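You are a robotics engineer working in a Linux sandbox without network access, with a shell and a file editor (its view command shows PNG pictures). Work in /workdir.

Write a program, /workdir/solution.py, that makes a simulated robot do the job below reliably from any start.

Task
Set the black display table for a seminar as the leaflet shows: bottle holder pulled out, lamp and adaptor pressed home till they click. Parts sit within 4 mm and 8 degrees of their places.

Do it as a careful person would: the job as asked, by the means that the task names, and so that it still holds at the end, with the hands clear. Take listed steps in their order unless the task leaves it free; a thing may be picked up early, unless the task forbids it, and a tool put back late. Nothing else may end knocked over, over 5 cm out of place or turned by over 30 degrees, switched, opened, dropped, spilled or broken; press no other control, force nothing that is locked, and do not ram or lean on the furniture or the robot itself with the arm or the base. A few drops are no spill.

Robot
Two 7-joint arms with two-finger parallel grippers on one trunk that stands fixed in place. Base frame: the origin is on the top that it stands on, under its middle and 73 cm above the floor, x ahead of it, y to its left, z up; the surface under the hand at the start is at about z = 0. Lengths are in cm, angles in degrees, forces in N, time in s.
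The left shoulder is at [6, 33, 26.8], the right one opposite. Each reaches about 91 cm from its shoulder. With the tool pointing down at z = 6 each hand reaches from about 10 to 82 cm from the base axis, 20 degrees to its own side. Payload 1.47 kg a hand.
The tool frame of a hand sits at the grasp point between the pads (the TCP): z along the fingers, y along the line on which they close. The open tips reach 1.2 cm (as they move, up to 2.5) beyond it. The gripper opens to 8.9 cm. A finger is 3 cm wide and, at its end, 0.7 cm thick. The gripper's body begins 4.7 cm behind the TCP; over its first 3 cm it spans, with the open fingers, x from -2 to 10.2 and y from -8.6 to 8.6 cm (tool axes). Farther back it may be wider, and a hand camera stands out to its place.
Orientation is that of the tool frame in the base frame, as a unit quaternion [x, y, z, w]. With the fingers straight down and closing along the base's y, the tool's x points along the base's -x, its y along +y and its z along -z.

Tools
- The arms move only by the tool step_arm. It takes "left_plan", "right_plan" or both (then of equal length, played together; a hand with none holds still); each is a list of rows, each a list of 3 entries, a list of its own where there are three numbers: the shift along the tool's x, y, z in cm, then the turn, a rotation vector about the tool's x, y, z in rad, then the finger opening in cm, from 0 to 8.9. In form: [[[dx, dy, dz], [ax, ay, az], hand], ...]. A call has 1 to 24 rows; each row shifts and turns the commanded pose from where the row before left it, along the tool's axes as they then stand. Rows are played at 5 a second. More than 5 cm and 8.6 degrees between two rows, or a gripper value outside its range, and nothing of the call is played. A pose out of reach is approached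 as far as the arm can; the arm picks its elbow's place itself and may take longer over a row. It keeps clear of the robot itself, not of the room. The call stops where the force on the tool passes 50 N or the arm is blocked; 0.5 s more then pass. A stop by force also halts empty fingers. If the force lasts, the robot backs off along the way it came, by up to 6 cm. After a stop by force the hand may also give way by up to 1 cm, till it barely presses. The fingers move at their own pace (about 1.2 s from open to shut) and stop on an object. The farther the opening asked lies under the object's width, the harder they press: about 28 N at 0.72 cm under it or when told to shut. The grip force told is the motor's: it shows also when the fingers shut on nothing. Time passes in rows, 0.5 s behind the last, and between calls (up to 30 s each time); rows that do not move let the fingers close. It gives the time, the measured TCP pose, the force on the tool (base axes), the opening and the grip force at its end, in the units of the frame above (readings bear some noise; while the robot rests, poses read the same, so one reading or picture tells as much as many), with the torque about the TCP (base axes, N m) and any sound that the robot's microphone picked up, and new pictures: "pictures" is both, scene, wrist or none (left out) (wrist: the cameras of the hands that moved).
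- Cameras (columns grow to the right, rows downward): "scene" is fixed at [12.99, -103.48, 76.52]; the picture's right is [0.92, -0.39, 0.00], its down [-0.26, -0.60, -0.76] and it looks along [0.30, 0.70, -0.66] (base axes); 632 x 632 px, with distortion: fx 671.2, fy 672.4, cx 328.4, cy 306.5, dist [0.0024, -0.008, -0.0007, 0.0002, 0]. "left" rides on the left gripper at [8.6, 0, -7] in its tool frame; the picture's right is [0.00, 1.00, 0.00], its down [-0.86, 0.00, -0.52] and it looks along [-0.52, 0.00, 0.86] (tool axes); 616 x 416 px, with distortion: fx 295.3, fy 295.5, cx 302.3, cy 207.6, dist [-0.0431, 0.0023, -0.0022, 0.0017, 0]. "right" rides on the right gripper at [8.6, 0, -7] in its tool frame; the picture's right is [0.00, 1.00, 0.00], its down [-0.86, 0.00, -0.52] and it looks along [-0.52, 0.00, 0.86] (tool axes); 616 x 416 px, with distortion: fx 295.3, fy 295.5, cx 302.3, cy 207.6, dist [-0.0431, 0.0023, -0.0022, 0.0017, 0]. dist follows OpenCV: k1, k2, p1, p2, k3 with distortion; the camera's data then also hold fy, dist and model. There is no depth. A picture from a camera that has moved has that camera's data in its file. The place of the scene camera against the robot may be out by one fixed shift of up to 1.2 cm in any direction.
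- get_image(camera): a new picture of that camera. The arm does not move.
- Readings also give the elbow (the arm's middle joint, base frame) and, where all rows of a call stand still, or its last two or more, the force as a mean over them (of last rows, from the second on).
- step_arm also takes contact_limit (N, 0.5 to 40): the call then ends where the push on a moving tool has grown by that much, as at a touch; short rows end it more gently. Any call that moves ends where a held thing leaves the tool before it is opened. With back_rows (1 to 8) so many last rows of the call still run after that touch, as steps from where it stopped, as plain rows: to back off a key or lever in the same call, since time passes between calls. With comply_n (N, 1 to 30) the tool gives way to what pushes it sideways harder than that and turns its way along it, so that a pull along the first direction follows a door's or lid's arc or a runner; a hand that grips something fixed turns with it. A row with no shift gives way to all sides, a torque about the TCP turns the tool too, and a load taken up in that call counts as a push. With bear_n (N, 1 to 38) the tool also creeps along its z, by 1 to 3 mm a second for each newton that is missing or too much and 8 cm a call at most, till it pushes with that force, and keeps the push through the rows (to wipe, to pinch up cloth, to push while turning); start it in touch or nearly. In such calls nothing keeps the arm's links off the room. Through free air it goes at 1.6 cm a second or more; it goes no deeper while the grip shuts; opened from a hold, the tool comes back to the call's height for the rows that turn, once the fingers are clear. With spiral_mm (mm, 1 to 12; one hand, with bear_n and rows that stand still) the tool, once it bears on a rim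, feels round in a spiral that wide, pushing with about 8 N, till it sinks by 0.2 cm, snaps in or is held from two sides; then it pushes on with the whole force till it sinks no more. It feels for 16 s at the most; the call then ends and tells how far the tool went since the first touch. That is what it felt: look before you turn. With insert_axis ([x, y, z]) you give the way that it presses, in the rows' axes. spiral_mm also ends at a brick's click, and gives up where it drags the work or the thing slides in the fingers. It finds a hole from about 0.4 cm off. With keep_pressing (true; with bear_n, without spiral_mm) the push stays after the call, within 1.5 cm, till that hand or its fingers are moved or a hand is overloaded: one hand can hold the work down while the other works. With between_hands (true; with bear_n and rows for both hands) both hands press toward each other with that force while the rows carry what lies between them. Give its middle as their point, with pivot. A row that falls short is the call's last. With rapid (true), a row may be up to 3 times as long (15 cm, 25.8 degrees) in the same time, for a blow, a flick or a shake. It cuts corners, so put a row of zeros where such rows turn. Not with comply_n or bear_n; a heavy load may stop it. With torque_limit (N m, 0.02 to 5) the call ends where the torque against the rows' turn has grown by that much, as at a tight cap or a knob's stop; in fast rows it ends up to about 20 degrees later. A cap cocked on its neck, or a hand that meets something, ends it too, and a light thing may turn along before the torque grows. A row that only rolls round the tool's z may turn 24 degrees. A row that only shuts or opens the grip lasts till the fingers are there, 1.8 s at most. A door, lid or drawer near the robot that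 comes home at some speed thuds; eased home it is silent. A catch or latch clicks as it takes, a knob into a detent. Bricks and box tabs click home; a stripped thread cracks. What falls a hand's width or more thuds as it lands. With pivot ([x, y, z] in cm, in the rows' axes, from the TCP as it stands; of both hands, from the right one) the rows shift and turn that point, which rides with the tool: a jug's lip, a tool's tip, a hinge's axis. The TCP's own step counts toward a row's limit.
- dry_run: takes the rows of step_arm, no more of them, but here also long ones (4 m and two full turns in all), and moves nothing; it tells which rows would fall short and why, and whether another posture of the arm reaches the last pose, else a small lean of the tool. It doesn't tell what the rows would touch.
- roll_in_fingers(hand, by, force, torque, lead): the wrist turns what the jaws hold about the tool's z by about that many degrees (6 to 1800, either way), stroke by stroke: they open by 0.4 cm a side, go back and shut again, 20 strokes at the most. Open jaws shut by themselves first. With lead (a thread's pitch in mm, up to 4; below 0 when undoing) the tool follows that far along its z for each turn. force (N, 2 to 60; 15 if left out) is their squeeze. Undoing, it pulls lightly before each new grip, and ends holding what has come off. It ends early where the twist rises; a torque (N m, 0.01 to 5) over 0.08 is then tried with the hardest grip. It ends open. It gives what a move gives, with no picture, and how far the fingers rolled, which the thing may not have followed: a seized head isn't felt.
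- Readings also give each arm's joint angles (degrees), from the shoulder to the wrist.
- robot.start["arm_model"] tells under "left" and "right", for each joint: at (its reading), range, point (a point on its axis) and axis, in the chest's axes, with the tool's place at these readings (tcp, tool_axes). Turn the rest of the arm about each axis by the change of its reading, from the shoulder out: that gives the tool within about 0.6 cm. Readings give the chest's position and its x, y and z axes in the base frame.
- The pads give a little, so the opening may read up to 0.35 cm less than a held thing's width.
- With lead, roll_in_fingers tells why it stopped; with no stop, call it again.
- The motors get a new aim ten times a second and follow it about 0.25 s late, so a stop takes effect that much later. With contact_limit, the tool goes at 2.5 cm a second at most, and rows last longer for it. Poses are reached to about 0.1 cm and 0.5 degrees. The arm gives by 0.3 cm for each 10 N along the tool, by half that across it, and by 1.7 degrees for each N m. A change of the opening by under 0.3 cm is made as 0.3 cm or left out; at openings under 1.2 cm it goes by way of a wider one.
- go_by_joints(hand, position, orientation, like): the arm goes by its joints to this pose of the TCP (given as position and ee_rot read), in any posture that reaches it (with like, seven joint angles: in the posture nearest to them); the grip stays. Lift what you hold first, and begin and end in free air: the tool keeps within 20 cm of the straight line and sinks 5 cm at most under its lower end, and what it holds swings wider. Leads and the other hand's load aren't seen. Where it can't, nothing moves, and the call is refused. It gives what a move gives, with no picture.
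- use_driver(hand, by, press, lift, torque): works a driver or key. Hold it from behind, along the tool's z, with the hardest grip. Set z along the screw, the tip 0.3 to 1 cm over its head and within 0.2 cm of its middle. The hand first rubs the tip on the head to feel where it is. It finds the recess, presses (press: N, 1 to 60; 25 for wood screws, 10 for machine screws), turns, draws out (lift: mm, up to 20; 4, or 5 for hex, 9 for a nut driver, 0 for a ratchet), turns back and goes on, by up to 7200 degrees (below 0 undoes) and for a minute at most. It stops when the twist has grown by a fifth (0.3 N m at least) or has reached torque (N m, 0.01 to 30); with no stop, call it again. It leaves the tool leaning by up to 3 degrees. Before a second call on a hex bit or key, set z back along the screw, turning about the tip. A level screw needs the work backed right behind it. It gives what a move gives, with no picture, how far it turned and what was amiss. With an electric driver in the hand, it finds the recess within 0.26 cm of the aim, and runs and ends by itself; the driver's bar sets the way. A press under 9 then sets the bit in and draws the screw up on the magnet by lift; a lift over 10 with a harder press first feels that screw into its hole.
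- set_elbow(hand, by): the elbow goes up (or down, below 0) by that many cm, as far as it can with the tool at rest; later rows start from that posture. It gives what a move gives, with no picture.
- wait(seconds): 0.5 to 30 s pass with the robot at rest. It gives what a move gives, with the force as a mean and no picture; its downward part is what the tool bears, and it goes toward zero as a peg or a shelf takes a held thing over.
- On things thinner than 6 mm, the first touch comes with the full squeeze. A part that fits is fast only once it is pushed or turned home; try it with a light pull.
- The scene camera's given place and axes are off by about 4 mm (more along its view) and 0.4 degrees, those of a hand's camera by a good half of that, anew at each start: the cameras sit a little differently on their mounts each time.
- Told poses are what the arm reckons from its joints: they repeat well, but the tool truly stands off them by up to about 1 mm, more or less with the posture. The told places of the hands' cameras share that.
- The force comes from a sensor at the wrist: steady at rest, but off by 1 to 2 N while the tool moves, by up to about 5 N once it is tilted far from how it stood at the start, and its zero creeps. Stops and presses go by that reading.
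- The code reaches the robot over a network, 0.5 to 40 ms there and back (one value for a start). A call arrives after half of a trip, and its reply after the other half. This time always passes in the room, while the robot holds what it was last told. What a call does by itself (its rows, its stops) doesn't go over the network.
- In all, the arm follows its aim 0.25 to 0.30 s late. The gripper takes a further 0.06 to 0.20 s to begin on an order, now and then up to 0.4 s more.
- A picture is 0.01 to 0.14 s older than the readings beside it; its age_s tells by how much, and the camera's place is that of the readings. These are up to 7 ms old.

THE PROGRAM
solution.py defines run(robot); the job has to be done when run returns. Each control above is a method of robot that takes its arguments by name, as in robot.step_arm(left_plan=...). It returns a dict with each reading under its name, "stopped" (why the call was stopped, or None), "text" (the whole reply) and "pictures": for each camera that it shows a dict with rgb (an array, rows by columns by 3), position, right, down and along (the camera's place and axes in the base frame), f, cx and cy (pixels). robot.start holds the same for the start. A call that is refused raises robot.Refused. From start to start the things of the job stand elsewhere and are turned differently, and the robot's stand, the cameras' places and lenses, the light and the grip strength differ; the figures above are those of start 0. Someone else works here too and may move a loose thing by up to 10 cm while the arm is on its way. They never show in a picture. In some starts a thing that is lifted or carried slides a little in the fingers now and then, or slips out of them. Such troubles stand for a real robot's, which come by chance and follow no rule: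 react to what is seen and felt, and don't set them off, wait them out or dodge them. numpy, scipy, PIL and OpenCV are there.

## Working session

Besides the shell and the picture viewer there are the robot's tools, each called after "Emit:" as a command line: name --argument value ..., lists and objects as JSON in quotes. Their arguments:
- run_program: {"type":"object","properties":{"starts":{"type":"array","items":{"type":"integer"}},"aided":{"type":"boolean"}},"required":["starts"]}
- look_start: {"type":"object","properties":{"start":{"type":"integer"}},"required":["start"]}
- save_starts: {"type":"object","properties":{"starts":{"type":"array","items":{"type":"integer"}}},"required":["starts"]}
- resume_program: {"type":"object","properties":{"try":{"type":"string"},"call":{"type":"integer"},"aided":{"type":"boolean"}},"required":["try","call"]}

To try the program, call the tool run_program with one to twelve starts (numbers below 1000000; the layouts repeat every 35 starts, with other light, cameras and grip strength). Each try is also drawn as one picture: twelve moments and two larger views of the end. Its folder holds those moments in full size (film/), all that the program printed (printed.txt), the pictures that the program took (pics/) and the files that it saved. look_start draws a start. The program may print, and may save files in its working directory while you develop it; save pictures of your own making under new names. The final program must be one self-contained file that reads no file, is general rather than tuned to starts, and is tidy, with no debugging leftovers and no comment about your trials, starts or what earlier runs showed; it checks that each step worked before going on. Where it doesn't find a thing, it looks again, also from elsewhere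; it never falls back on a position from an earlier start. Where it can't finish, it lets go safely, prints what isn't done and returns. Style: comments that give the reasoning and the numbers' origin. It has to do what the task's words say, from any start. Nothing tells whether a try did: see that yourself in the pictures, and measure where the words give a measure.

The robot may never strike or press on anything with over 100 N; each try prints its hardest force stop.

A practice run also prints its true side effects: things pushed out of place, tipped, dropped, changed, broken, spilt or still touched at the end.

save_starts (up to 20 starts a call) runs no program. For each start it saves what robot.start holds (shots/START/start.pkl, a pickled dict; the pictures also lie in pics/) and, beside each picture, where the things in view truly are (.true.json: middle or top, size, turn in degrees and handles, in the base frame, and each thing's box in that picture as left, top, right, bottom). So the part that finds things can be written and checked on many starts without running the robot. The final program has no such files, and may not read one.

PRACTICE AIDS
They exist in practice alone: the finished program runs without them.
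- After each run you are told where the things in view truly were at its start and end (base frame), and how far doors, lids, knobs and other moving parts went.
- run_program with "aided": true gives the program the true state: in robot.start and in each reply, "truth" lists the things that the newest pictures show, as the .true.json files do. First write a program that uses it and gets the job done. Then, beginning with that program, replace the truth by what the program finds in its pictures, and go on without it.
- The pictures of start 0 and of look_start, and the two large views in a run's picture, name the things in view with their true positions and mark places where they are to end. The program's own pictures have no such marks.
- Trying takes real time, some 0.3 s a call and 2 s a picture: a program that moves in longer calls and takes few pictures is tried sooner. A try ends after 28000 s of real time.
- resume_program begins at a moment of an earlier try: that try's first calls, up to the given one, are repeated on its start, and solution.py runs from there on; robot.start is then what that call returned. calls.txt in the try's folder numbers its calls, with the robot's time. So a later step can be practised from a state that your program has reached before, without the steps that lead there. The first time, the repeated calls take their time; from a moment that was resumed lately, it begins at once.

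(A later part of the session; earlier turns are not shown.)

```bash
cd /workdir && cat src/80_job*
```

```text
# ---------------------------------------------------------------------------
# The job
# ---------------------------------------------------------------------------

TOUCH = 3.0    # N: a little over the 2 N by which the force reading is off while the tool moves
PUSH = 35.0    # N: push fits take 24 N at the most, and the robot stops at 50 N
TIGHT = 4.0    # a Plan that costs more than this is worth a look for a better one
TRIES = 7


class Job:
    def __init__(self, robot):
        self.rig = Rig(robot)
        self.scene = Scene(self.rig)
        self.sight = Sight(self.scene)
        self.holder = self.scene.parts["bottle holder"]
        self.origins = []    # the Seat from which the held part was taken, if it can go back there
        self.busy = None     # the part being moved, which is sought anew after any trouble
        self.aim = None      # the arm at work, and the tool pose that it is bound for

    # -- Taking a part ------------------------------------------------------

    def take(self, seat, rough=False):
        """Pick up the seat's part, and give the arm that holds it."""
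        part = self.busy = seat.part
        for _ in range(TRIES):
            plan = self.scene.plan(seat, rough)
            if plan is None:
                raise Trouble(f"no hand gets at the {part.name}")
            if self.close_in(plan, part):
                self.clamp(plan.arm, part, plan.grip)
                self.lift(plan.arm)
                return plan.arm
        raise Trouble(f"the {part.name} was elsewhere each time the hand came")

    def close_in(self, plan, part):
        """Bring the fingers just over the part, looking from above and again from there.
        If it is a little off the place that the plan was made for, give False."""
        arm, grip, planned = plan.arm, plan.grip, part.pose
        self.aim = arm, planned @ grip.tool
        self.scene.go(arm, plan.joints, grip.width + SPARE)
        above, up = arm.pose, part.up
        top = max((box.corners @ up).max() for box in part.placed())
        tips = (moved_spheres(planned @ grip.tool, arm.outline())[:FINGER_SPHERES, :3] @ up).min()
        for _ in range(2):
            seen = self.sight.check(part, arm)
            distance, angle = part.offset(planned)
            if not seen or distance > 0.6 or angle > 8:
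                arm.slide(above)
                if not seen:
                    raise Trouble(f"the {part.name} is no longer where it was")
                return False
            arm.slide(raised(part.pose @ grip.tool, top + 1.2 - tips, up), pace=1)
        return True

    def clamp(self, arm, part, grip):
        over = arm.pose
        if arm.slide(part.pose @ grip.tool, pace=0.4, contact_limit=TOUCH + 1):
            arm.slide(raised(over, 5, part.up), pace=1)
            raise Blocked(f"the fingers met something at the {part.name}")
        arm.grip(0)
        if abs(arm.opening - grip.width) > 0.45:
            felt = arm.opening
            arm.grip(grip.width + SPARE)
            arm.slide(over, raised(over, 5, part.up), pace=1)
            raise Trouble(f"the {part.name} was not gripped: the fingers shut to {felt:.1f} cm")
        # The pads turn and centre the part between them; along them it stays where it was seen.
        x, _, z = place_of(inverse(arm.pose) @ part.pose) - place_of(inverse(grip.tool))
        arm.held, arm.hold, arm.width = part, at(x, 0, z) @ inverse(grip.tool), arm.opening

    def lift(self, arm):
        part = arm.held
        shift, up = self.scene.way_out(part), part.up
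        if part.is_thin and part.stand is None and part.stands_at(STAND):
            part.stand = part.pose
        origin = Seat.stop(part, self.scene.table, at(*shift) @ part.pose if shift.any() else part.pose)
        self.origins = [origin] if up[2] > 0.99 else []
        self.sight.settle_hold(arm)
        part.pose, self.scene.seats[part.name].clicked = None, False
        out = at(*shift) @ raised(arm.pose, 0.3, up)
        arm.slide(out, raised(out, VIEW_RISE, up), pace=1)
        self.still_held(arm)

    @staticmethod
    def still_held(arm):
        if arm.is_empty:
            raise Trouble(f"the {arm.held.name} slipped out of the fingers")

    # -- Putting it in its place --------------------------------------------

    def put(self, arm, seat):
        found = self.scene.way_to_leave(arm, seat, arm.hold, arm.width, self.scene.beside(seat))
        if found is None:
            raise Trouble(f"the {arm.hand} hand does not get the {seat.part.name} to its place")
        way, alike = found
        self.aim = arm, seat.pose @ alike @ inverse(arm.hold)
        self.scene.go(arm, way.joints, arm.asked)
        above = arm.pose
        for again in (False, True, True):
            if again and seat.ledge:
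                self.try_length(arm, seat, alike)
            if self.insert(arm, seat, alike, grope=not seat.leans and (again or not seat.ledge)):
                self.release(arm, seat)
                return
            arm.slide(raised(arm.pose, above[2, 3] - arm.pose[2, 3]), pace=0.5)
        raise Trouble(f"the {seat.part.name} did not go home")

    def try_length(self, arm, seat, alike):
        """The camera sees a thin part end-on, and a slide in the fingers hardly shows.
        So its foot is set lightly on the table's top, whose height is known."""
        foot = seat.part.boxes[0].placed(seat.pose).corners[:, 2].min()
        spot = at(*-seat.ledge * seat.base.pose[:3, 0]) @ raised(seat.pose, TOP - foot) @ alike @ inverse(arm.hold)
        arm.slide(raised(spot, arm.pose[2, 3] - spot[2, 3]), pace=0.5)
        if arm.slide(raised(spot, -1.5), pace=0.25, contact_limit=TOUCH):
            arm.hold = arm.hold @ at(0, 0, spot[2, 3] - arm.pose[2, 3])
        arm.slide(raised(arm.pose, 1.5), pace=0.5)

    def insert(self, arm, seat, alike, grope):
        """One go at bringing the held part home; if it meets the rim, it may grope
        round for the hole. Gives whether it got there."""
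        def lower(rise, pace, force):
            arm.slide(at(*shift) @ raised(seat.pose, rise) @ alike @ inverse(arm.hold), pace=pace, contact_limit=force)
            self.still_held(arm)

        def short():
            return (arm.pose @ arm.hold)[2, 3] - seat.pose[2, 3]

        self.still_held(arm)
        for rise in (1.0, 0.4):
            shift = self.sight.aim(arm, seat)
            lower(seat.depth + rise, 0.4, TOUCH + 1)
        free, clicks = arm.force, self.rig.clicks
        lower(-0.5, 0.25, TOUCH)
        if short() > 0.3 and not seat.ledge:
            # It may be home all the same, having slid down in the fingers.
            self.sight.in_hand(arm, arm.look())
        if short() > 0.3:
            lower(-0.5, 0.2, 2 * TOUCH)
        if grope and seat.depth and short() > seat.depth - 0.6:
            arm.stand(2, bear_n=8, spiral_mm=5, insert_axis=(-arm.pose[2, :3]).tolist())
        if seat.clicks and short() < seat.depth - 0.25:
            self.press(arm, free, clicks)
        seat.clicked = self.rig.clicks > clicks
        home = seat.clicked if seat.clicks else short() < 0.3
        self.ease(arm, free)
        return home

    def press(self, arm, free, clicks):
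        """Push straight down, 6 N harder each time, till it clicks and bears 20 N."""
        for _ in range(20):
            if (arm.force - free)[2] > (20 if self.rig.clicks > clicks else PUSH):
                break
            arm.nudge(-6 / STIFFNESS * UP)

    @staticmethod
    def ease(arm, free):
        """Take the push off, so that the hand does not lunge when the fingers open."""
        for _ in range(4):
            push = (arm.force - free)[2]
            if push > 2:
                arm.nudge(min(push - 1, 15) / STIFFNESS * UP)

    def release(self, arm, seat):
        part, arm.held = arm.held, None
        part.pose = at(*(place_of(arm.pose @ arm.hold) - place_of(seat.pose)) * [1, 1, 0]) @ seat.rest
        (_, opening), *onward = seat.parting(arm.pose, arm.width)
        arm.grip(opening)
        for number, (pose, opening) in enumerate(onward, 1):
            arm.slide(pose, pace=1.5 if number == len(onward) else 0.3, opening=opening)
        if not self.sight.confirm(seat, arm):
            raise Trouble(f"the {part.name} did not stay where it was put")
        self.busy = None

    # -- The steps ----------------------------------------------------------

    def make_room(self, planner):
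        """The planner's plan. If the tall bottle spoils that, it is put aside first."""
        plan, bottle = planner(), self.scene.seats["bottle"]
        if plan is None or plan.cost > TIGHT:
            without = planner(ignoring=[bottle.part])
            if without and (plan is None or without.cost < plan.cost - 2) and (stop := self.scene.detour(bottle)):
                self.put(self.take(stop[1]), stop[1])
                plan = planner()
        return plan

    def install(self, seat):
        if seat.filled:
            # It may have slipped out of the fingers straight into its place.
            return
        plan = self.make_room(functools.partial(self.scene.plan, seat))
        for _ in range(3):
            stop = (plan is None or plan.cost > 2 * TIGHT) and self.scene.detour(seat)
            if not stop or (plan and plan.cost < stop[0] + 2):
                break
            self.put(self.take(stop[1], rough=True), stop[1])
            plan = self.scene.plan(seat)
        self.put(self.take(seat), seat)

    def pull_holder(self):
        holder, table = self.holder, self.scene.table
        plan = self.make_room(self.scene.plan_pull)
        if plan is None:
            raise Trouble("no hand gets at the bottle holder's knob")
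        arm = plan.arm
        self.aim = arm, holder.pose @ plan.grip.tool
        self.scene.go(arm, plan.joints, plan.grip.width + SPARE)
        self.sight.check(holder, arm)
        arm.slide(raised(holder.pose @ plan.grip.tool, 3), pace=1)
        self.clamp(arm, holder, plan.grip)
        arm.held, free = None, arm.force
        arm.slide(table.pose @ at(-HOLDER_TRAVEL - 0.5, HOLDER_Y) @ inverse(arm.hold), pace=0.4, contact_limit=12)
        out = min(HOLDER_TRAVEL, -carry(inverse(table.pose), place_of(arm.pose @ arm.hold))[0])
        holder.pose = table.pose @ at(-out, HOLDER_Y)
        arm.nudge((arm.force - free) / (2 * STIFFNESS))
        arm.grip(plan.grip.width + SPARE)
        arm.slide(raised(arm.pose, VIEW_RISE), pace=1.5)
        if not (self.sight.check(holder, arm) and self.holder_is_out):
            raise Trouble("the bottle holder is not all the way out")

    @property
    def holder_is_out(self):
        return (self.holder.pose is not None
                and place_of(inverse(self.scene.table.pose) @ self.holder.pose)[0] < 0.4 - HOLDER_TRAVEL)

    def start(self):
        """Draw both hands up and back, as one may begin close to the leaflet, and look round."""
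        for arm in self.scene.arms:
            x, _, z = place_of(arm.pose)
            with contextlib.suppress(Blocked):
                arm.slide(at(min(30 - x, 0), 0, max(38 - z, 0)) @ arm.pose, pace=3)
        self.sight.survey()

    def inspect(self):
        """Look the table over, and find whatever is no longer in its place."""
        shots = self.sight.take(OVERVIEW, self.scene.table.pose)
        self.sight.search(self.sight.missing(shots, self.scene.loose), shots, fallen=True)

    # -- When something goes wrong ------------------------------------------

    def let_go(self, arm):
        """Free the hand: the part goes back to where it was taken, else to a free place."""
        part = arm.held
        for stop in itertools.islice(itertools.chain(self.origins, *self.scene.stops(part, part.stances[0])), 12):
            with contextlib.suppress(Trouble):
                # The part may still be in a hole. If it is fast there, it stays.
                if not arm.held or arm.is_empty or self.draw_out(arm):
                    break
                self.put(arm, stop)
        if arm.held:
            if not arm.is_empty:
                arm.slide(raised(arm.pose, -arm.pose[2, 3]), pace=0.4, contact_limit=TOUCH)
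                arm.grip(arm.width + SPARE)
            part.pose, arm.held = arm.pose @ arm.hold, None
            arm.slide(raised(arm.pose, max(SKY - arm.pose[2, 3], 0)), pace=1)

    def draw_out(self, arm):
        """Raise the held part till it is clear of everything. Gives a reason if it does not come."""
        obstacles, spheres = self.scene.obstacles(), moved_spheres(arm.pose, arm.outline())
        rise = next((rise for rise in range(12) if obstacles.clearances(spheres + [0, 0, rise, 0]).min() > ROOM), 0)
        return arm.slide(raised(arm.pose, rise), pace=0.5, contact_limit=10)

    def attempt(self, step):
        """Try a step again and again. Gives whether it worked."""
        for _ in range(TRIES):
            try:
                if self.busy:
                    self.sight.search([part for part in self.scene.loose if part is self.busy or part.pose is None], fallen=True)
                    self.busy = None
                step()
                return True
            except Trouble as trouble:
                print(f"Trouble: {trouble}")
                if isinstance(trouble, Blocked) and self.aim:
                    self.scene.blocked.append(self.aim)
                self.aim = None
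                for arm in self.scene.arms:
                    if arm.held:
                        with contextlib.suppress(Trouble):
                            self.let_go(arm)
                if isinstance(trouble, Struck):
                    # The room is not as thought, and the same move would hit it again.
                    break
        return False

    def to_do(self):
        """The steps that are not done, in the leaflet's order, by name."""
        steps = {}
        for name, seat in self.scene.seats.items():
            if seat.base is self.holder and not self.holder_is_out:
                steps["pull the bottle holder out"] = self.pull_holder
            if not seat.filled:
                steps[f"put the {name} in its place"] = functools.partial(self.install, seat)
        return steps

    def run(self):
        going = self.attempt(self.start)
        # Twice as many rounds as the job has steps leave room to do some over.
        for _ in range(2 * len(self.to_do())):
            if going and self.to_do():
                going = self.attempt(next(iter(self.to_do().values()))) and (self.to_do() or self.attempt(self.inspect))
        for arm in self.scene.arms:
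            with contextlib.suppress(Trouble):
                arm.park(self.scene.obstacles())
        for name in self.to_do():
            print(f"Not done: {name}")


def run(robot):
    Job(robot).run()
```

```bash
cd /workdir && cat src/50_arm.py src/55_motion.py
```

```text
# ---------------------------------------------------------------------------
# The arms' kinematics and outline
# ---------------------------------------------------------------------------

WIDE = 8.9
JOINT_ROOM = 5    # degrees; the robot refuses joint moves that end 2 degrees from a limit


def tip_reach(opening):
    """How far the tips stand beyond the TCP: the fingers swing on 5.5 cm links,
    from 1.2 cm when open to 2.5 cm when shut."""
    return np.sqrt(5.5 ** 2 - (opening / 2 - 0.9) ** 2) - 3.0


@functools.lru_cache(maxsize=64)
def hand_spheres(opening):
    """The hand as spheres (x, y, z, radius) in the tool frame, sized from pictures
    of one hand taken by the other. The first FINGER_SPHERES are the pads."""
    half, tip = opening / 2, tip_reach(opening)
    spheres = []
    for side in (-1, 1):
        spheres += [(x, side * (half + 0.35), tip - back, 0.35)
                    for x in (-1.15, -0.4, 0.4, 1.15) for back in (0.35, 1.0)]
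        spheres += [(x, side * (half + 0.65), tip - back, 0.65)
                    for x in (-0.95, 0, 0.95) for back in (1.9, 2.9)]
    for side in (-1, 1):
        knuckle = np.array([half + 1.2, tip - 4.3])
        corner = np.array([4.1 + 0.39 * opening, -4.3 - 0.033 * opening ** 2])
        spheres += [(x, side * (half + 1.0), tip - 4.1, 1.0) for x in (-0.6, 0.6)]
        for share in (0.35, 0.7, 1.0):
            y, z = knuckle + share * (corner - knuckle)
            spheres.append((0, side * y, z, 0.75 + 0.4 * share))
        spheres.append((0, side * (corner[0] + 4.5) / 2, (corner[1] - 8.5) / 2, 1.1))
        spheres += [(x, side * y, -5.9, 1.5) for x in (-1.3, 1.3) for y in (1.3, 3.8)]
        spheres += [(0, side * 2.1, -9.0, 3.3), (0, side * 1.3, -12.5, 3.8),
                    (-4.2, side * 0.8, -9.5, 2.3)]
    spheres += [(9.4, 0, -7.8, 2.1), (7.0, 0, -9.8, 1.2), (5.0, 0, -11.2, 1.2), (0, -4.3, -16.5, 1.3)]
    spheres += [(0, 0, z, 4.0) for z in (-16, -19, -22, -25)]
    return np.array(spheres)


FINGER_SPHERES = 28


def moved_spheres(pose, spheres):
    """The spheres carried to a pose, or to each of a stack of poses."""
    centres = spheres[:, :3] @ np.swapaxes(pose[..., :3, :3], -1, -2) + pose[..., None, :3, 3]
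    return np.concatenate([centres, np.broadcast_to(spheres[:, 3:], centres.shape[:-1] + (1,))], axis=-1)


class Chain:
    """One arm's joints, from robot.start['arm_model']. Angles in rad."""

    def __init__(self, start, hand):
        model = start["arm_model"][hand]
        chest = at(*start["chest position"])
        chest[:3, :3] = np.array(start["chest axes"], float).T
        self.zero = np.radians(model["at"])
        self.low, self.high = np.radians(model["range"]).T
        self.points = carry(chest, model["point"])
        self.axes = unit(np.array(model["axis"]) @ chest[:3, :3].T)
        self.tool = at(*carry(chest, model["tcp"]))
        self.tool[:3, :3] = Rotation.from_matrix(
            chest[:3, :3] @ np.array(model["tool_axes"]).T).as_matrix()
        self.cross = np.array([np.cross(np.eye(3), axis) for axis in self.axes])
        self.shoulder = self.points[0]
        # The arms are mirror images: one counts its odd joints the other way.
        self.sense = np.sign(self.axes[0, 2])

    def forward(self, joints):
        """The tool's pose, and a point on each joint's axis with that axis.
        joints may also be a stack of postures."""
        angle = (joints - self.zero)[..., None, None]
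        steps = np.zeros(joints.shape + (4, 4))
        steps[..., :3, :3] = np.eye(3) + np.sin(angle) * self.cross + (1 - np.cos(angle)) * (self.cross @ self.cross)
        steps[..., :3, 3] = self.points - (steps[..., :3, :3] @ self.points[..., None])[..., 0]
        steps[..., 3, 3] = 1
        for i in range(1, 7):
            steps[..., i, :, :] = steps[..., i - 1, :, :] @ steps[..., i, :, :]
        turns = steps[..., :3, :3]
        return (steps[..., 6, :, :] @ self.tool, (turns @ self.points[..., None])[..., 0] + steps[..., :3, 3],
                (turns @ self.axes[..., None])[..., 0])

    def follow(self, pose, joints):
        """The joints near the given ones that put the tool at pose, else None.
        Joint 3, which swings the elbow, stays."""
        joints, free = joints.copy(), [0, 1, 3, 4, 5, 6]
        for _ in range(25):
            tool, points, axes = self.forward(joints)
            # 30 cm, about a link's length, weighs as much as one radian.
            error = np.r_[(place_of(pose) - place_of(tool)) / 30,
                          rotation_vector(pose[:3, :3] @ tool[:3, :3].T)]
            if length(error) < 1e-3:
                return joints
            (a, b, c), (x, y, z) = axes[free].T, (place_of(tool) - points[free]).T / 30
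            slope = np.array([b * z - c * y, c * x - a * z, a * y - b * x, a, b, c])
            step = np.linalg.solve(slope.T @ slope + 1e-4 * np.eye(6), slope.T @ error)
            joints[free] += step / max(1.0, np.abs(step[:-1]).max() / 0.6)
        return None

    def room(self, joints):
        """Degrees to the nearest joint limit."""
        return np.degrees(min((joints - self.low).min(), (self.high - joints).min()))

    def strain(self, joints):
        """0 for an easy posture. Near a limit or full stretch the robot begins to
        swing the elbow by itself, which could not be foreseen."""
        room = np.degrees(np.minimum(joints - self.low, self.high - joints))
        stretch = length(self.forward(joints)[1][5] - self.shoulder)
        return 3 * (step_up(room, 22, 4) ** 2).sum() + 2 * step_up(stretch, 66, 72) + abs(joints[2])

    def solve(self, pose, swing=0.0):
        """Elbow-up joints for pose, with joint 3 at swing degrees, else None."""
        wrist = carry(pose, [0, 0, -24.7]) - self.shoulder
        if length(wrist) > 72.5:
            return None
        bearing = np.arctan2(wrist[1], wrist[0])
        swing = np.radians(swing)
        joints = np.array([self.sense * bearing - 0.7 * swing, -0.3, swing, 2.0, 0, 1.4, 0])
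        rolled = rotation_vector(inverse(self.forward(joints)[0]) @ pose)[2]
        joints[6] = self.sense * rolled
        joints = self.follow(pose, joints)
        if joints is None:
            return None
        joints[6] = (joints[6] + np.pi) % (2 * np.pi) - np.pi
        return joints if self.room(joints) > JOINT_ROOM else None

    def link_spheres(self, points, axes):
        """The links as spheres, from the foot out. Each link bulges to one side."""
        shoulder, top, elbow, wrist = (points[..., i, :] for i in (1, 2, 3, 5))
        first, second, third = (self.sense * axes[..., i, :] for i in (1, 3, 5))
        upper, fore = unit(top - shoulder), self.sense * axes[..., 4, :]
        rows = [(shoulder - drop * UP, 5.0) for drop in (25, 20, 15, 10, 5)]
        rows += [(shoulder, 5.2), (shoulder + 7.5 * first, 5.0), (shoulder + 7.5 * first + 7 * upper, 4.8),
                 (shoulder + 3 * first + 14 * upper, 5.0), (shoulder + 21 * upper, 4.8),
                 (elbow, 5.0), (elbow - 7 * second, 4.8), ((elbow + wrist - 24 * fore) / 2 - 7 * second, 4.5),
                 (wrist - 23 * fore - 2 * second, 4.6), (wrist - 17 * fore, 4.2),
                 (wrist - 12 * fore - 2 * third, 4.2), (wrist - 6 * fore - 6 * third, 3.8),
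                 (wrist - 6 * third, 4.0), (wrist, 4.4)]
        centres = np.stack([centre for centre, _ in rows], axis=-2)
        radii = np.broadcast_to([[radius] for _, radius in rows], centres.shape[:-1] + (1,))
        return np.concatenate([centres, radii], axis=-1)


# Which of link_spheres belong to the column, to the column and upper arm, and to the forearm.
COLUMN, NEAR_LINKS, FAR_LINKS = slice(0, 5), slice(0, 10), slice(14, None)

# The camera mast between the arms, with its foot.
MAST = np.array([(0, 0, 3, 4.7), (0, 0, 8, 4.0), (4, 0, 11.5, 3.2), (0, 0, 11.5, 3.2), (-6.5, 0, 11.5, 3.4)]
                + [(-15 * share, 0, 12 + 54 * share, 2.0) for share in np.linspace(0, 1, 20)] + [(-11, 0, 79, 6)])


def sphere_gaps(ones, others):
    """For each posture, the least gap between two sets of spheres."""
    x, y, z = (ones[..., :, None, i] - others[..., None, :, i] for i in range(3))
    return (np.sqrt(x * x + y * y + z * z) - ones[..., :, None, 3] - others[..., None, :, 3]).min(axis=(-1, -2))
# ---------------------------------------------------------------------------
# Moving an arm
# ---------------------------------------------------------------------------

# The hand's camera: its place in the tool frame, and the way that it looks.
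LENS, GAZE = np.array([8.56, 0.0, -7.0]), np.array([-0.518, 0.0, 0.856])
SWINGS = (0, 30, -30, 60, -60)   # elbow postures that are tried, as joint 3's angle
ROOM = 1.5        # cm kept from everything in joint moves, which end up to 2 degrees off in posture
SHY = 3.0         # the robot may refuse a joint move that comes nearer than this to its guard zones
SLIDE = 2.5       # how far a part may slide down in the fingers on its way
SKY = 21.0        # nothing loose is taller than the 18.2 cm post; an empty hand stays above this
CARRY = 9.0       # a part is carried low, 2 cm over the table's top, so that a fall does little harm
# How far each joint can move the hand, cm for a rad: sets how finely a move is checked.
LEVERS = np.array([65, 65, 45, 50, 25, 30, 13.0])
# Joints 2 to 6 with the hand down, 30 cm out from the shoulder and 45 cm high: it swings over all.
TUCKED = np.radians([-28, 0, 104, 0, 104])
STIFFNESS = 30.0  # N for each cm that the arm gives along the tool


def viewpoint(like, point, distance):
    """The tool pose, turned as like, whose camera has the point in its middle."""
    pose = like.copy()
    pose[:3, 3] = point - like[:3, :3] @ (LENS + distance * GAZE)
    return pose


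def stations(poses, pace, degrees=8):
    """Poses along the straight legs between the given ones, pace cm apart at most."""
    way = [poses[0]]
    for one, two in zip(poses, poses[1:]):
        distance, angle = gap(one, two)
        count = int(max(distance / pace, angle / degrees)) + 1
        way += [between(one, two, k / count) for k in range(1, count + 1)]
    return np.array(way)


class Arm:
    def __init__(self, rig, hand):
        self.rig, self.hand = rig, hand
        self.chain = Chain(rig.reading, hand)
        self.camera = Camera()
        self.asked = min(WIDE, self.opening)
        self.held = None       # the part in the hand,
        self.hold = None       # its pose in the tool frame,
        self.width = None      # and the opening that it was taken with

    def read(self, name):
        return self.rig.reading[f"{self.hand}_{name}"]

    @property
    def pose(self):
        pose = at(*self.read("position"))
        pose[:3, :3] = Rotation.from_quat(self.read("ee_rot")).as_matrix()
        return pose

    @property
    def joints(self):
        return np.radians(self.read("joint angles"))

    @property
    def opening(self):
        return self.read("opening")

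    @property
    def force(self):
        return np.array(self.read("wrist_force"))

    @property
    def is_empty(self):
        """Whether the fingers have shut on where the held part was."""
        return self.opening < self.width - 0.4

    @property
    def other(self):
        return self.rig.arms[HANDS[self.hand == "left"]]

    def outline(self):
        """The hand and what it holds, as spheres in the tool frame."""
        spheres = hand_spheres(round(self.opening, 1))
        if not self.held:
            return spheres
        slid = inverse(self.pose) @ raised(self.pose @ self.hold, -SLIDE)
        return np.vstack([spheres, *moved_spheres(np.array([self.hold, slid]), self.held.spheres)])

    def spheres(self):
        tool, points, axes = self.chain.forward(self.joints)
        return np.vstack([self.chain.link_spheres(points, axes), moved_spheres(tool, self.outline())])

    def surroundings(self):
        """The robot's parts that may hide things from this hand's camera, as spheres."""
        links = self.chain.link_spheres(*self.chain.forward(self.joints)[1:])
        others = self.other.spheres()
        return np.vstack([links[NEAR_LINKS], others[others[:, 3] > 1], MAST])

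    def parked(self):
        """The posture in which this arm is out of the other's way: turned so far back
        that its bulging shoulder faces outward, and leaning back from the worktop."""
        return np.radians([-160, 12, 0, 70, 0, 58, 0])

    def clearances(self, postures, obstacles, outline, partner, finest=0.0):
        """For each posture: the least distance to the room or to the robot's guard zones, that to
        the latter alone, and the height of the outline's lowest point. partner is the other arm's
        spheres. Only the outline's spheres from the radius finest up count against the room."""
        tools, points, axes = self.chain.forward(np.atleast_2d(postures))
        links, hand = self.chain.link_spheres(points, axes), moved_spheres(tools, outline)
        moving = np.concatenate([links[:, COLUMN.stop:], hand], axis=1)
        clear = obstacles.clearances(moving[:, moving[0, :, 3] >= finest]).reshape(len(moving), -1).min(axis=1)
        # The robot halts up to 2.2 cm from these spheres of its columns and mast, and up to
        # 3.3 cm from those of the other arm. A centimetre of each is left to the callers' margins.
        arm = partner[COLUMN.stop:][partner[COLUMN.stop:, 3] > 0.7]
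        own = np.minimum.reduce([sphere_gaps(moving, np.vstack([MAST, partner[COLUMN]])) - 1.3,
                                 sphere_gaps(hand, links[:, COLUMN]) - 1.3, sphere_gaps(moving, arm) - 2.4,
                                 sphere_gaps(hand, links[:, NEAR_LINKS]),
                                 sphere_gaps(links[:, FAR_LINKS], links[:, :6]) + 1.5])
        return np.minimum(clear, own), own, (hand[..., 2] - hand[..., 3]).min(axis=1)

    def posture(self, poses, obstacles, outline, load=np.zeros((0, 4))):
        """Joints for the first of the tool poses, with room all round for outline and
        load, from which the arm can slide on through the others while the other arm is
        parked. Gives the joints and the worst strain, or None."""
        loaded = np.vstack([outline, load])
        if obstacles.clearances(moved_spheres(poses[0], loaded)).min() < ROOM:
            return None
        partner = self.other.chain.link_spheres(*self.other.chain.forward(self.other.parked)[1:])
        for swing in SWINGS:
            way = [self.chain.solve(poses[0], swing)]
            for pose in poses[1:]:
                way.append(None if way[-1] is None else self.chain.follow(pose, way[-1]))
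            if any(joints is None or self.chain.room(joints) < JOINT_ROOM for joints in way):
                continue
            # Further on, the hand goes near things on purpose: only its larger spheres count.
            clear, own, _ = self.clearances(way, obstacles, outline, partner, finest=3)
            if clear.min() >= 1 and self.clearances(way[0], obstacles, loaded, partner)[0][0] >= ROOM:
                return way[0], max(map(self.chain.strain, way)) + 1.5 * step_up(own.min(), SHY, 1)
        return None

    def route(self, goal, obstacles):
        """Postures that lead to goal by straight joint moves, else None. The way is
        searched through raised and drawn-in copies of both ends. Flying too low costs
        extra, and so does carrying a part high."""
        outline, partner, chain = self.outline(), self.other.spheres(), self.chain
        height = CARRY if self.held else SKY
        nodes = [self.joints, goal]
        ends, _, lowest = self.clearances(np.array(nodes), obstacles, outline, partner)
        for joints, low in zip(nodes[:2], lowest):
            tool = chain.forward(joints)[0]
            outward = (place_of(tool) - chain.shoulder) * [1, 1, 0]
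            rise, over = max(height + 1 - low, 0), max(SKY + 1 - low, 0)
            for lift, radius in dict.fromkeys([(rise, None), (over, None), (over + 9, None), (rise, 32), (over, 32),
                                               (over + 9, 40), (over / 2, 28)]):
                shift = lift * UP + (0 if radius is None else radius * unit(outward) - outward)
                node = chain.follow(at(*shift) @ tool, joints) if length(shift) > 1 else None
                if node is not None and chain.room(node) > JOINT_ROOM:
                    nodes.append(node)
            nodes.append(np.r_[chain.sense * np.arctan2(outward[1], outward[0]), TUCKED, joints[6]])
        for one, two in itertools.combinations(list(nodes[2:]), 2):
            if abs(one[6] - two[6]) > 0.5 and gap(chain.forward(one)[0], chain.forward(two)[0])[0] > 15:
                nodes += [np.r_[one[:6], two[6]], np.r_[two[:6], one[6]]][:max(0, 30 - len(nodes))]

        def price(i, j):
            span = np.abs(nodes[j] - nodes[i]) @ LEVERS
            way = np.linspace(nodes[i], nodes[j], int(span / 3) + 3)
            clear, own, low = self.clearances(way, obstacles, outline, partner)
            # An end that lies in a tight place may be left or reached, but no closer.
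            need = min([ROOM] + [ends[k] - 0.15 for k in (i, j) if k < 2])
            if clear.min() < need:
                return None
            sideways = length(np.diff(chain.forward(way)[0][:, :2, 3], axis=0))
            wrong = 12 * step_up(low[1:], height, height - 3) + bool(self.held) * np.maximum(low[1:] - height, 0) / 4
            return (25 + span + sideways @ wrong + 25 * max(0, 3.5 - clear[1:-1].min())
                    + 15 * max(0, SHY - own[1:-1].min()))

        # Lazy shortest path: a leg is checked only once its bare length makes it the best.
        queue, done = [(0.0, 0.0, True, [0])], set()
        while queue:
            _, spent, checked, path = heapq.heappop(queue)
            if path[-1] in done:
                continue
            rest = np.abs(goal - nodes[path[-1]]) @ LEVERS
            if not checked:
                cost = price(*path[-2:])
                if cost is not None:
                    heapq.heappush(queue, (spent + cost + rest, spent + cost, True, path))
                continue
            if path[-1] == 1:
                return [nodes[i] for i in path[1:]]
            done.add(path[-1])
            for j in set(range(len(nodes))) - done:
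                guess = 25 + (np.abs(nodes[j] - nodes[path[-1]]) + np.abs(goal - nodes[j])) @ LEVERS
                heapq.heappush(queue, (spent + guess, spent, False, path + [j]))
        return None

    def travel(self, goal, obstacles):
        """Go to the posture goal through free air."""
        way = self.route(goal, obstacles)
        if way is None:
            raise Blocked(f"no free way for the {self.hand} arm")
        for node in way:
            # Hops of 45 degrees at most keep the robot's own joint move on the checked line.
            start = self.joints
            hops = int(np.abs(node - start)[:6].max() / np.radians(45)) + 1
            for joints in np.linspace(start, node, hops + 1)[1:]:
                self.hop(joints)

    def hop(self, joints):
        """One straight joint move. If the robot will not make it, rows trace the same line."""
        tool = self.chain.forward(joints)[0]
        try:
            stopped = self.rig.call("go_by_joints", hand=self.hand, position=place_of(tool).tolist(),
                                    orientation=Rotation.from_matrix(tool[:3, :3]).as_quat().tolist(),
                                    like=np.degrees(joints).tolist())["stopped"]
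        except Blocked:
            count = int(np.degrees(np.abs(joints - self.joints)).max() / 6) + 2
            stopped = self.slide(*self.chain.forward(np.linspace(self.joints, joints, count)[1:])[0])
        if stopped and "force" in stopped:
            raise Struck(f"the {self.hand} hand hit something")
        if stopped or gap(self.pose, tool)[0] > 1.5:
            raise Blocked(f"the {self.hand} arm did not arrive: {stopped}")

    @property
    def is_parked(self):
        return np.abs(self.joints - self.parked).max() < 0.15

    def park(self, obstacles):
        if not self.is_parked:
            self.travel(self.parked, obstacles)

    def play(self, rows, **options):
        """Play rows, as many calls as they take. Gives why they stopped, or None."""
        for first in range(0, len(rows), 24):
            reply = self.rig.call("step_arm", **{f"{self.hand}_plan": rows[first:first + 24]}, **options)
            if reply["stopped"]:
                return reply["stopped"]
        return None

    def slide(self, *poses, pace=2.0, opening=None, **options):
        """Move the tool along straight lines through the poses, pace cm a row,
        while the fingers go evenly to opening."""
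        way = stations([self.pose, *poses], pace, min(3 * pace + 1, 8))
        steps = [inverse(one) @ two for one, two in zip(way, way[1:])]
        openings = np.linspace(self.asked, self.asked if opening is None else opening, len(way))[1:]
        self.asked = float(openings[-1])
        stopped = self.play([[place_of(step).tolist(), rotation_vector(step).tolist(), float(opening)]
                             for step, opening in zip(steps, openings)], **options)
        if not stopped and gap(self.pose, way[-1])[0] > 1.0:
            raise Blocked(f"the {self.hand} hand fell short of its aim")
        return stopped

    def nudge(self, shift):
        """Shift the aim of a hand that bears on something, and so may not follow."""
        self.play([[(shift @ self.pose[:3, :3]).tolist(), [0, 0, 0], self.asked]])

    def stand(self, count=1, **options):
        return self.play([[[0, 0, 0], [0, 0, 0], self.asked]] * count, **options)

    def grip(self, opening):
        opening = float(np.clip(opening, 0, WIDE))
        if abs(opening - self.asked) > 0.1:
            self.asked = opening
            self.stand()

    def look(self):
        # The arm trails its aim by 0.3 s and a picture is up to 0.14 s old: let it settle.
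        self.rig.call("wait", seconds=0.5)
        picture = self.rig.call("get_image", camera=self.hand)["pictures"][self.hand]
        return Shot(picture, self.camera, self.pose, self.opening, self.surroundings())


class Rig:
    """The robot, with its newest readings and the sounds that it has heard."""

    def __init__(self, robot):
        self.robot, self.reading = robot, dict(robot.start)
        self.clicks = 0
        self.arms = {hand: Arm(self, hand) for hand in HANDS}

    def call(self, control, **arguments):
        try:
            reply = getattr(self.robot, control)(**arguments)
        except self.robot.Refused as refusal:
            raise Blocked(f"{control} was refused: {refusal}") from refusal
        self.reading.update(reply)
        self.clicks += any(sound in str(reply.get("heard")) for sound in ("snap", "click"))
        return reply
```

```bash
cd /workdir && cat src/60_planning.py
```

```text
# ---------------------------------------------------------------------------
# Choosing a hand, a grip and a way
# ---------------------------------------------------------------------------

Way = collections.namedtuple("Way", "cost joints")
Plan = collections.namedtuple("Plan", "cost arm grip joints")


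class Scene:
    """What stands where, and what the arms can do about it."""

    def __init__(self, rig):
        self.arms = list(rig.arms.values())
        self.parts = make_parts()
        self.seats = make_seats(self.parts)
        self.table = self.parts["table"]
        self.loose = [seat.part for seat in self.seats.values()]
        self.body = np.vstack([MAST] + [arm.spheres()[COLUMN] for arm in self.arms])
        self.blocked = []   # pairs of an arm and a tool pose that it did not get to

    def obstacles(self, *without):
        """The first two boxes are the surfaces that the fingers work close to."""
        if self.table.pose is None:
            # Before the table is found: anything low, and a leaflet and walls as near as they can stand.
            return Obstacles([Box((-60, -200, -20), (200, 200, SKY - 2)), Box((40, -200, 0), (200, 200, 34)),
                              Box((-200, 80, 0), (200, 200, 200)), Box((-200, -200, 0), (200, -90, 200))])
        return Obstacles([WORKTOP] + [box for part in self.parts.values() if part not in without
                                      for box in part.placed()]
                         + [box.placed(self.table.pose) for box in SURROUNDINGS])

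    def go(self, arm, joints, opening):
        """Bring the arm to a posture. Its fingers open only there, where there is room."""
        obstacles = self.obstacles()
        arm.other.park(obstacles)
        arm.grip(min(arm.asked, opening))
        arm.travel(joints, obstacles)
        arm.grip(opening)

    def beside(self, seat, *without):
        """What the hand has to keep off at the seat. A loose base lies under the part."""
        return self.obstacles(seat.part, *without, *[seat.base] * (seat.base.name in self.seats))

    def way_out(self, part):
        """The level shift that takes the part out from under the table's edge."""
        if place_of(part.pose)[2] < TOP - 2:
            slab = Obstacles(self.table.placed())
            spheres = moved_spheres(part.pose, part.spheres)
            spheres[:, 2] = TOP - 0.9
            for distance, way in itertools.product(range(12), ((-1, 0, 0), (0, 1, 0), (0, -1, 0))):
                shift = self.table.pose[:3, :3] @ way * distance
                if slab.clearances(spheres + [*shift, 0]).min() > 0.7:
                    return shift
        return np.zeros(3)

    def approach(self, arm, moves, obstacles, rises, up=UP, load=np.zeros((0, 4))):
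        """The Way to slide the hand through moves, which are (tool pose, opening),
        coming from one of the rises above the first; None if there is none."""
        poses, openings = zip(*moves)
        outlines = [hand_spheres(round(min(opening, WIDE), 1)) for opening in openings]
        spheres = np.array([moved_spheres(*pair) for pair in
                            [(raised(poses[0], rises[0], up), outlines[0]), *zip(poses, outlines)]])
        for swept in (spheres[1], np.linspace(spheres[:-1], spheres[1:], 7)):
            clear = obstacles.clearances(swept).min(axis=0)
            # The surfaces' heights are sure; a thing's place only to a few millimetres.
            if clear[:2].min() < 0.15 or clear[2:].min() < 0.35:
                return None
        if sphere_gaps(spheres[1], self.body) < 2.3:
            return None
        crowding = (step_up(clear[1], 0.8, 0.15) ** 2 + (step_up(clear[2:], 2.0, 0.35) ** 2).sum()) * 2
        gaps = [gap(pose, poses[0]) for other, pose in self.blocked if other is arm]
        doubt = sum(4 * step_up(angle, 45, 0) for distance, angle in gaps if distance < 3)
        for rise in rises:
            found = arm.posture([raised(poses[0], rise, up), *poses], obstacles, outlines[0], load)
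            if found:
                return Way(crowding + doubt + found[1] + (rise - rises[0]) / 5, found[0])
        return None

    def way_to_take(self, arm, part, grip, shift, obstacles):
        grasp, up = part.pose @ grip.tool, part.up
        out = at(*shift) @ raised(grasp, 0.3, up)
        moves = [(grasp, grip.width + SPARE), (out, grip.width), (raised(out, VIEW_RISE, up), grip.width)]
        way = self.approach(arm, moves, obstacles, VIEW_RISE + np.array([0, 5, 10]), up)
        # An arm that is too stretched to lift the part over everything may find no way on.
        stretched = way and arm.chain.follow(raised(out, SKY), way.joints) is None
        return way._replace(cost=way.cost + 2) if stretched else way

    def way_to_leave(self, arm, seat, hold, width, obstacles, known=None):
        """The cheapest Way to seat a part that sits in the hand as hold, and which of
        its like turns it then takes; None if there is none."""
        known, ways = {} if known is None else known, []
        for alike in seat.part.alike:
            tool = seat.pose @ alike @ inverse(hold)
            key = (arm.hand, width, (np.round(tool, 2) + 0).tobytes())
            if key not in known:
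                known[key] = self.approach(arm, [(tool, width), *seat.parting(tool, width)], obstacles,
                                           seat.depth + SLIDE + ROOM + np.array([0, 3, 6]),
                                           load=moved_spheres(hold, seat.part.spheres))
            if known[key]:
                ways.append((known[key], alike))
        return min(ways, key=lambda way: way[0].cost, default=None)

    def plan(self, seat, rough=False, ignoring=(), takes=None):
        """The cheapest Plan that brings a part from where it is to the seat, or None.
        takes keeps the ways to take it, for further calls with the part unmoved."""
        part, takes, known, best = seat.part, {} if takes is None else takes, {}, None
        obstacles, beside = self.obstacles(part, *ignoring), self.beside(seat, *ignoring)
        ends, shift = [seat.pose @ alike for alike in part.alike], self.way_out(part)
        for (number, grip), arm in itertools.product(enumerate(part.stance.grips), self.arms):
            if best and grip.cost >= best.cost - 0.2:
                break
            # A hand cannot come to a seat from below.
            if (grip.rough and not rough) or all((end @ grip.tool)[2, 2] > 0.1 for end in ends):
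                continue
            if (number, arm) not in takes:
                takes[number, arm] = self.way_to_take(arm, part, grip, shift, obstacles)
            take = takes[number, arm]
            if not take or (best and grip.cost + take.cost >= best.cost):
                continue
            leave = self.way_to_leave(arm, seat, inverse(grip.tool), grip.width, beside, known)
            if leave and (not best or grip.cost + take.cost + leave[0].cost < best.cost):
                best = Plan(grip.cost + take.cost + leave[0].cost, arm, grip, take.joints)
        return best

    def plan_pull(self, ignoring=()):
        """The cheapest Plan that draws the bottle holder out by its knob, or None."""
        holder, plans = self.parts["bottle holder"], []
        out = self.table.pose @ at(-HOLDER_TRAVEL, HOLDER_Y)
        loose = [box for part in self.loose if part not in ignoring for box in part.placed()]
        if Obstacles(loose).clearances(moved_spheres(out, holder.spheres)).min() < 1:
            return None
        obstacles = self.obstacles(holder, *ignoring)
        for grip, arm in itertools.product(holder.stance.grips, self.arms):
            poses = holder.pose @ grip.tool, out @ grip.tool, raised(out @ grip.tool, VIEW_RISE)
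            way = self.approach(arm, [(pose, grip.width + SPARE) for pose in poses], obstacles, [VIEW_RISE])
            if way:
                plans.append(Plan(grip.cost + way.cost, arm, grip, way.joints))
        return min(plans, key=cost_of, default=None)

    def free_spots(self, part):
        """Places where the part can wait, those farthest from all other work first."""
        spots = [carry(self.table.pose, (x, y, TOP)) for x in (5, 8) for y in (15, 18.5, 22)]
        spots += [np.array([x, y, 0.0]) for x in (9, 14, 19) for y in range(-21, 22, 6)]
        busy = [other.pose for other in self.loose if other is not part]
        busy += [self.table.pose @ at(x, y) for x, y in (POCKET, SOCKET, LAMP_FOOT, (-3, -8), (-3, 5),
                                                         (-4, HOLDER_Y), (-10, HOLDER_Y))]
        busy = np.array([place_of(pose)[:2] for pose in busy if pose is not None])
        return sorted(spots, key=lambda spot: -length(busy - spot[:2]).min())

    def stops(self, part, stance):
        """Seats at which the part could wait in this stance, spot by spot."""
        upright = stance is part.stances[0]
        if upright and part.is_thin:
            # Thin parts do not stand by themselves.
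            if part.stand is not None and not part.stands_at(STAND):
                stop = Seat.stop(part, self.table, part.stand)
                yield [stop, Seat(part, self.table, stop.home @ ABOUT_FACE, stop.depth)]
            return
        obstacles = self.obstacles(part)
        for x, y, z in self.free_spots(part):
            poses = [flat(x, y, yaw, z + stance.level) @ stance.turned
                     for yaw in range(0, 360 // len(part.alike) if upright else 360, 45)]
            yield [Seat.stop(part, self.table, pose) for pose in poses
                   if obstacles.clearances(moved_spheres(raised(pose, 1.5), part.spheres)).min() > 1.4]

    def best_stop(self, part, stance, onward):
        """The cheapest of the first few stops that the part can be brought to, and for which
        onward() then gives a Plan. Gives the cost of both moves and the stop, or None."""
        here, takes, best, tried = part.pose, {}, None, 0
        for stops in self.stops(part, stance):
            for stop in stops:
                first = self.plan(stop, rough=True, takes=takes)
                if not first or (best and first.cost >= best[0]):
                    continue
                part.pose = stop.pose
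                second = onward()
                part.pose, tried = here, tried + 1
                if second and (not best or first.cost + second.cost < best[0]):
                    best = first.cost + second.cost, stop
            if tried >= (3 if best else 16) or (takes and not any(takes.values())):
                break
        return best

    def detour(self, seat):
        """The best_stop that brings the seat's part nearer to being fitted. It is stood up
        if that can be done. Else it is laid on its side, where there is room to do so."""
        part = seat.part

        def plan_to_stand():
            takes = {}
            stops = itertools.islice(itertools.chain(*self.stops(part, part.stances[0])), 12)
            return next(filter(None, (self.plan(stop, True, takes=takes) for stop in stops)), None) or self.plan(seat)

        best = self.best_stop(part, part.stances[0], lambda: self.plan(seat))
        if part.stance is not part.stances[0]:
            for stance in part.stances[1:]:
                if not best and abs(stance.turned[2, 2]) < 0.5 and stance.level < 3.5:
                    best = self.best_stop(part, stance, plan_to_stand)
        return best
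```

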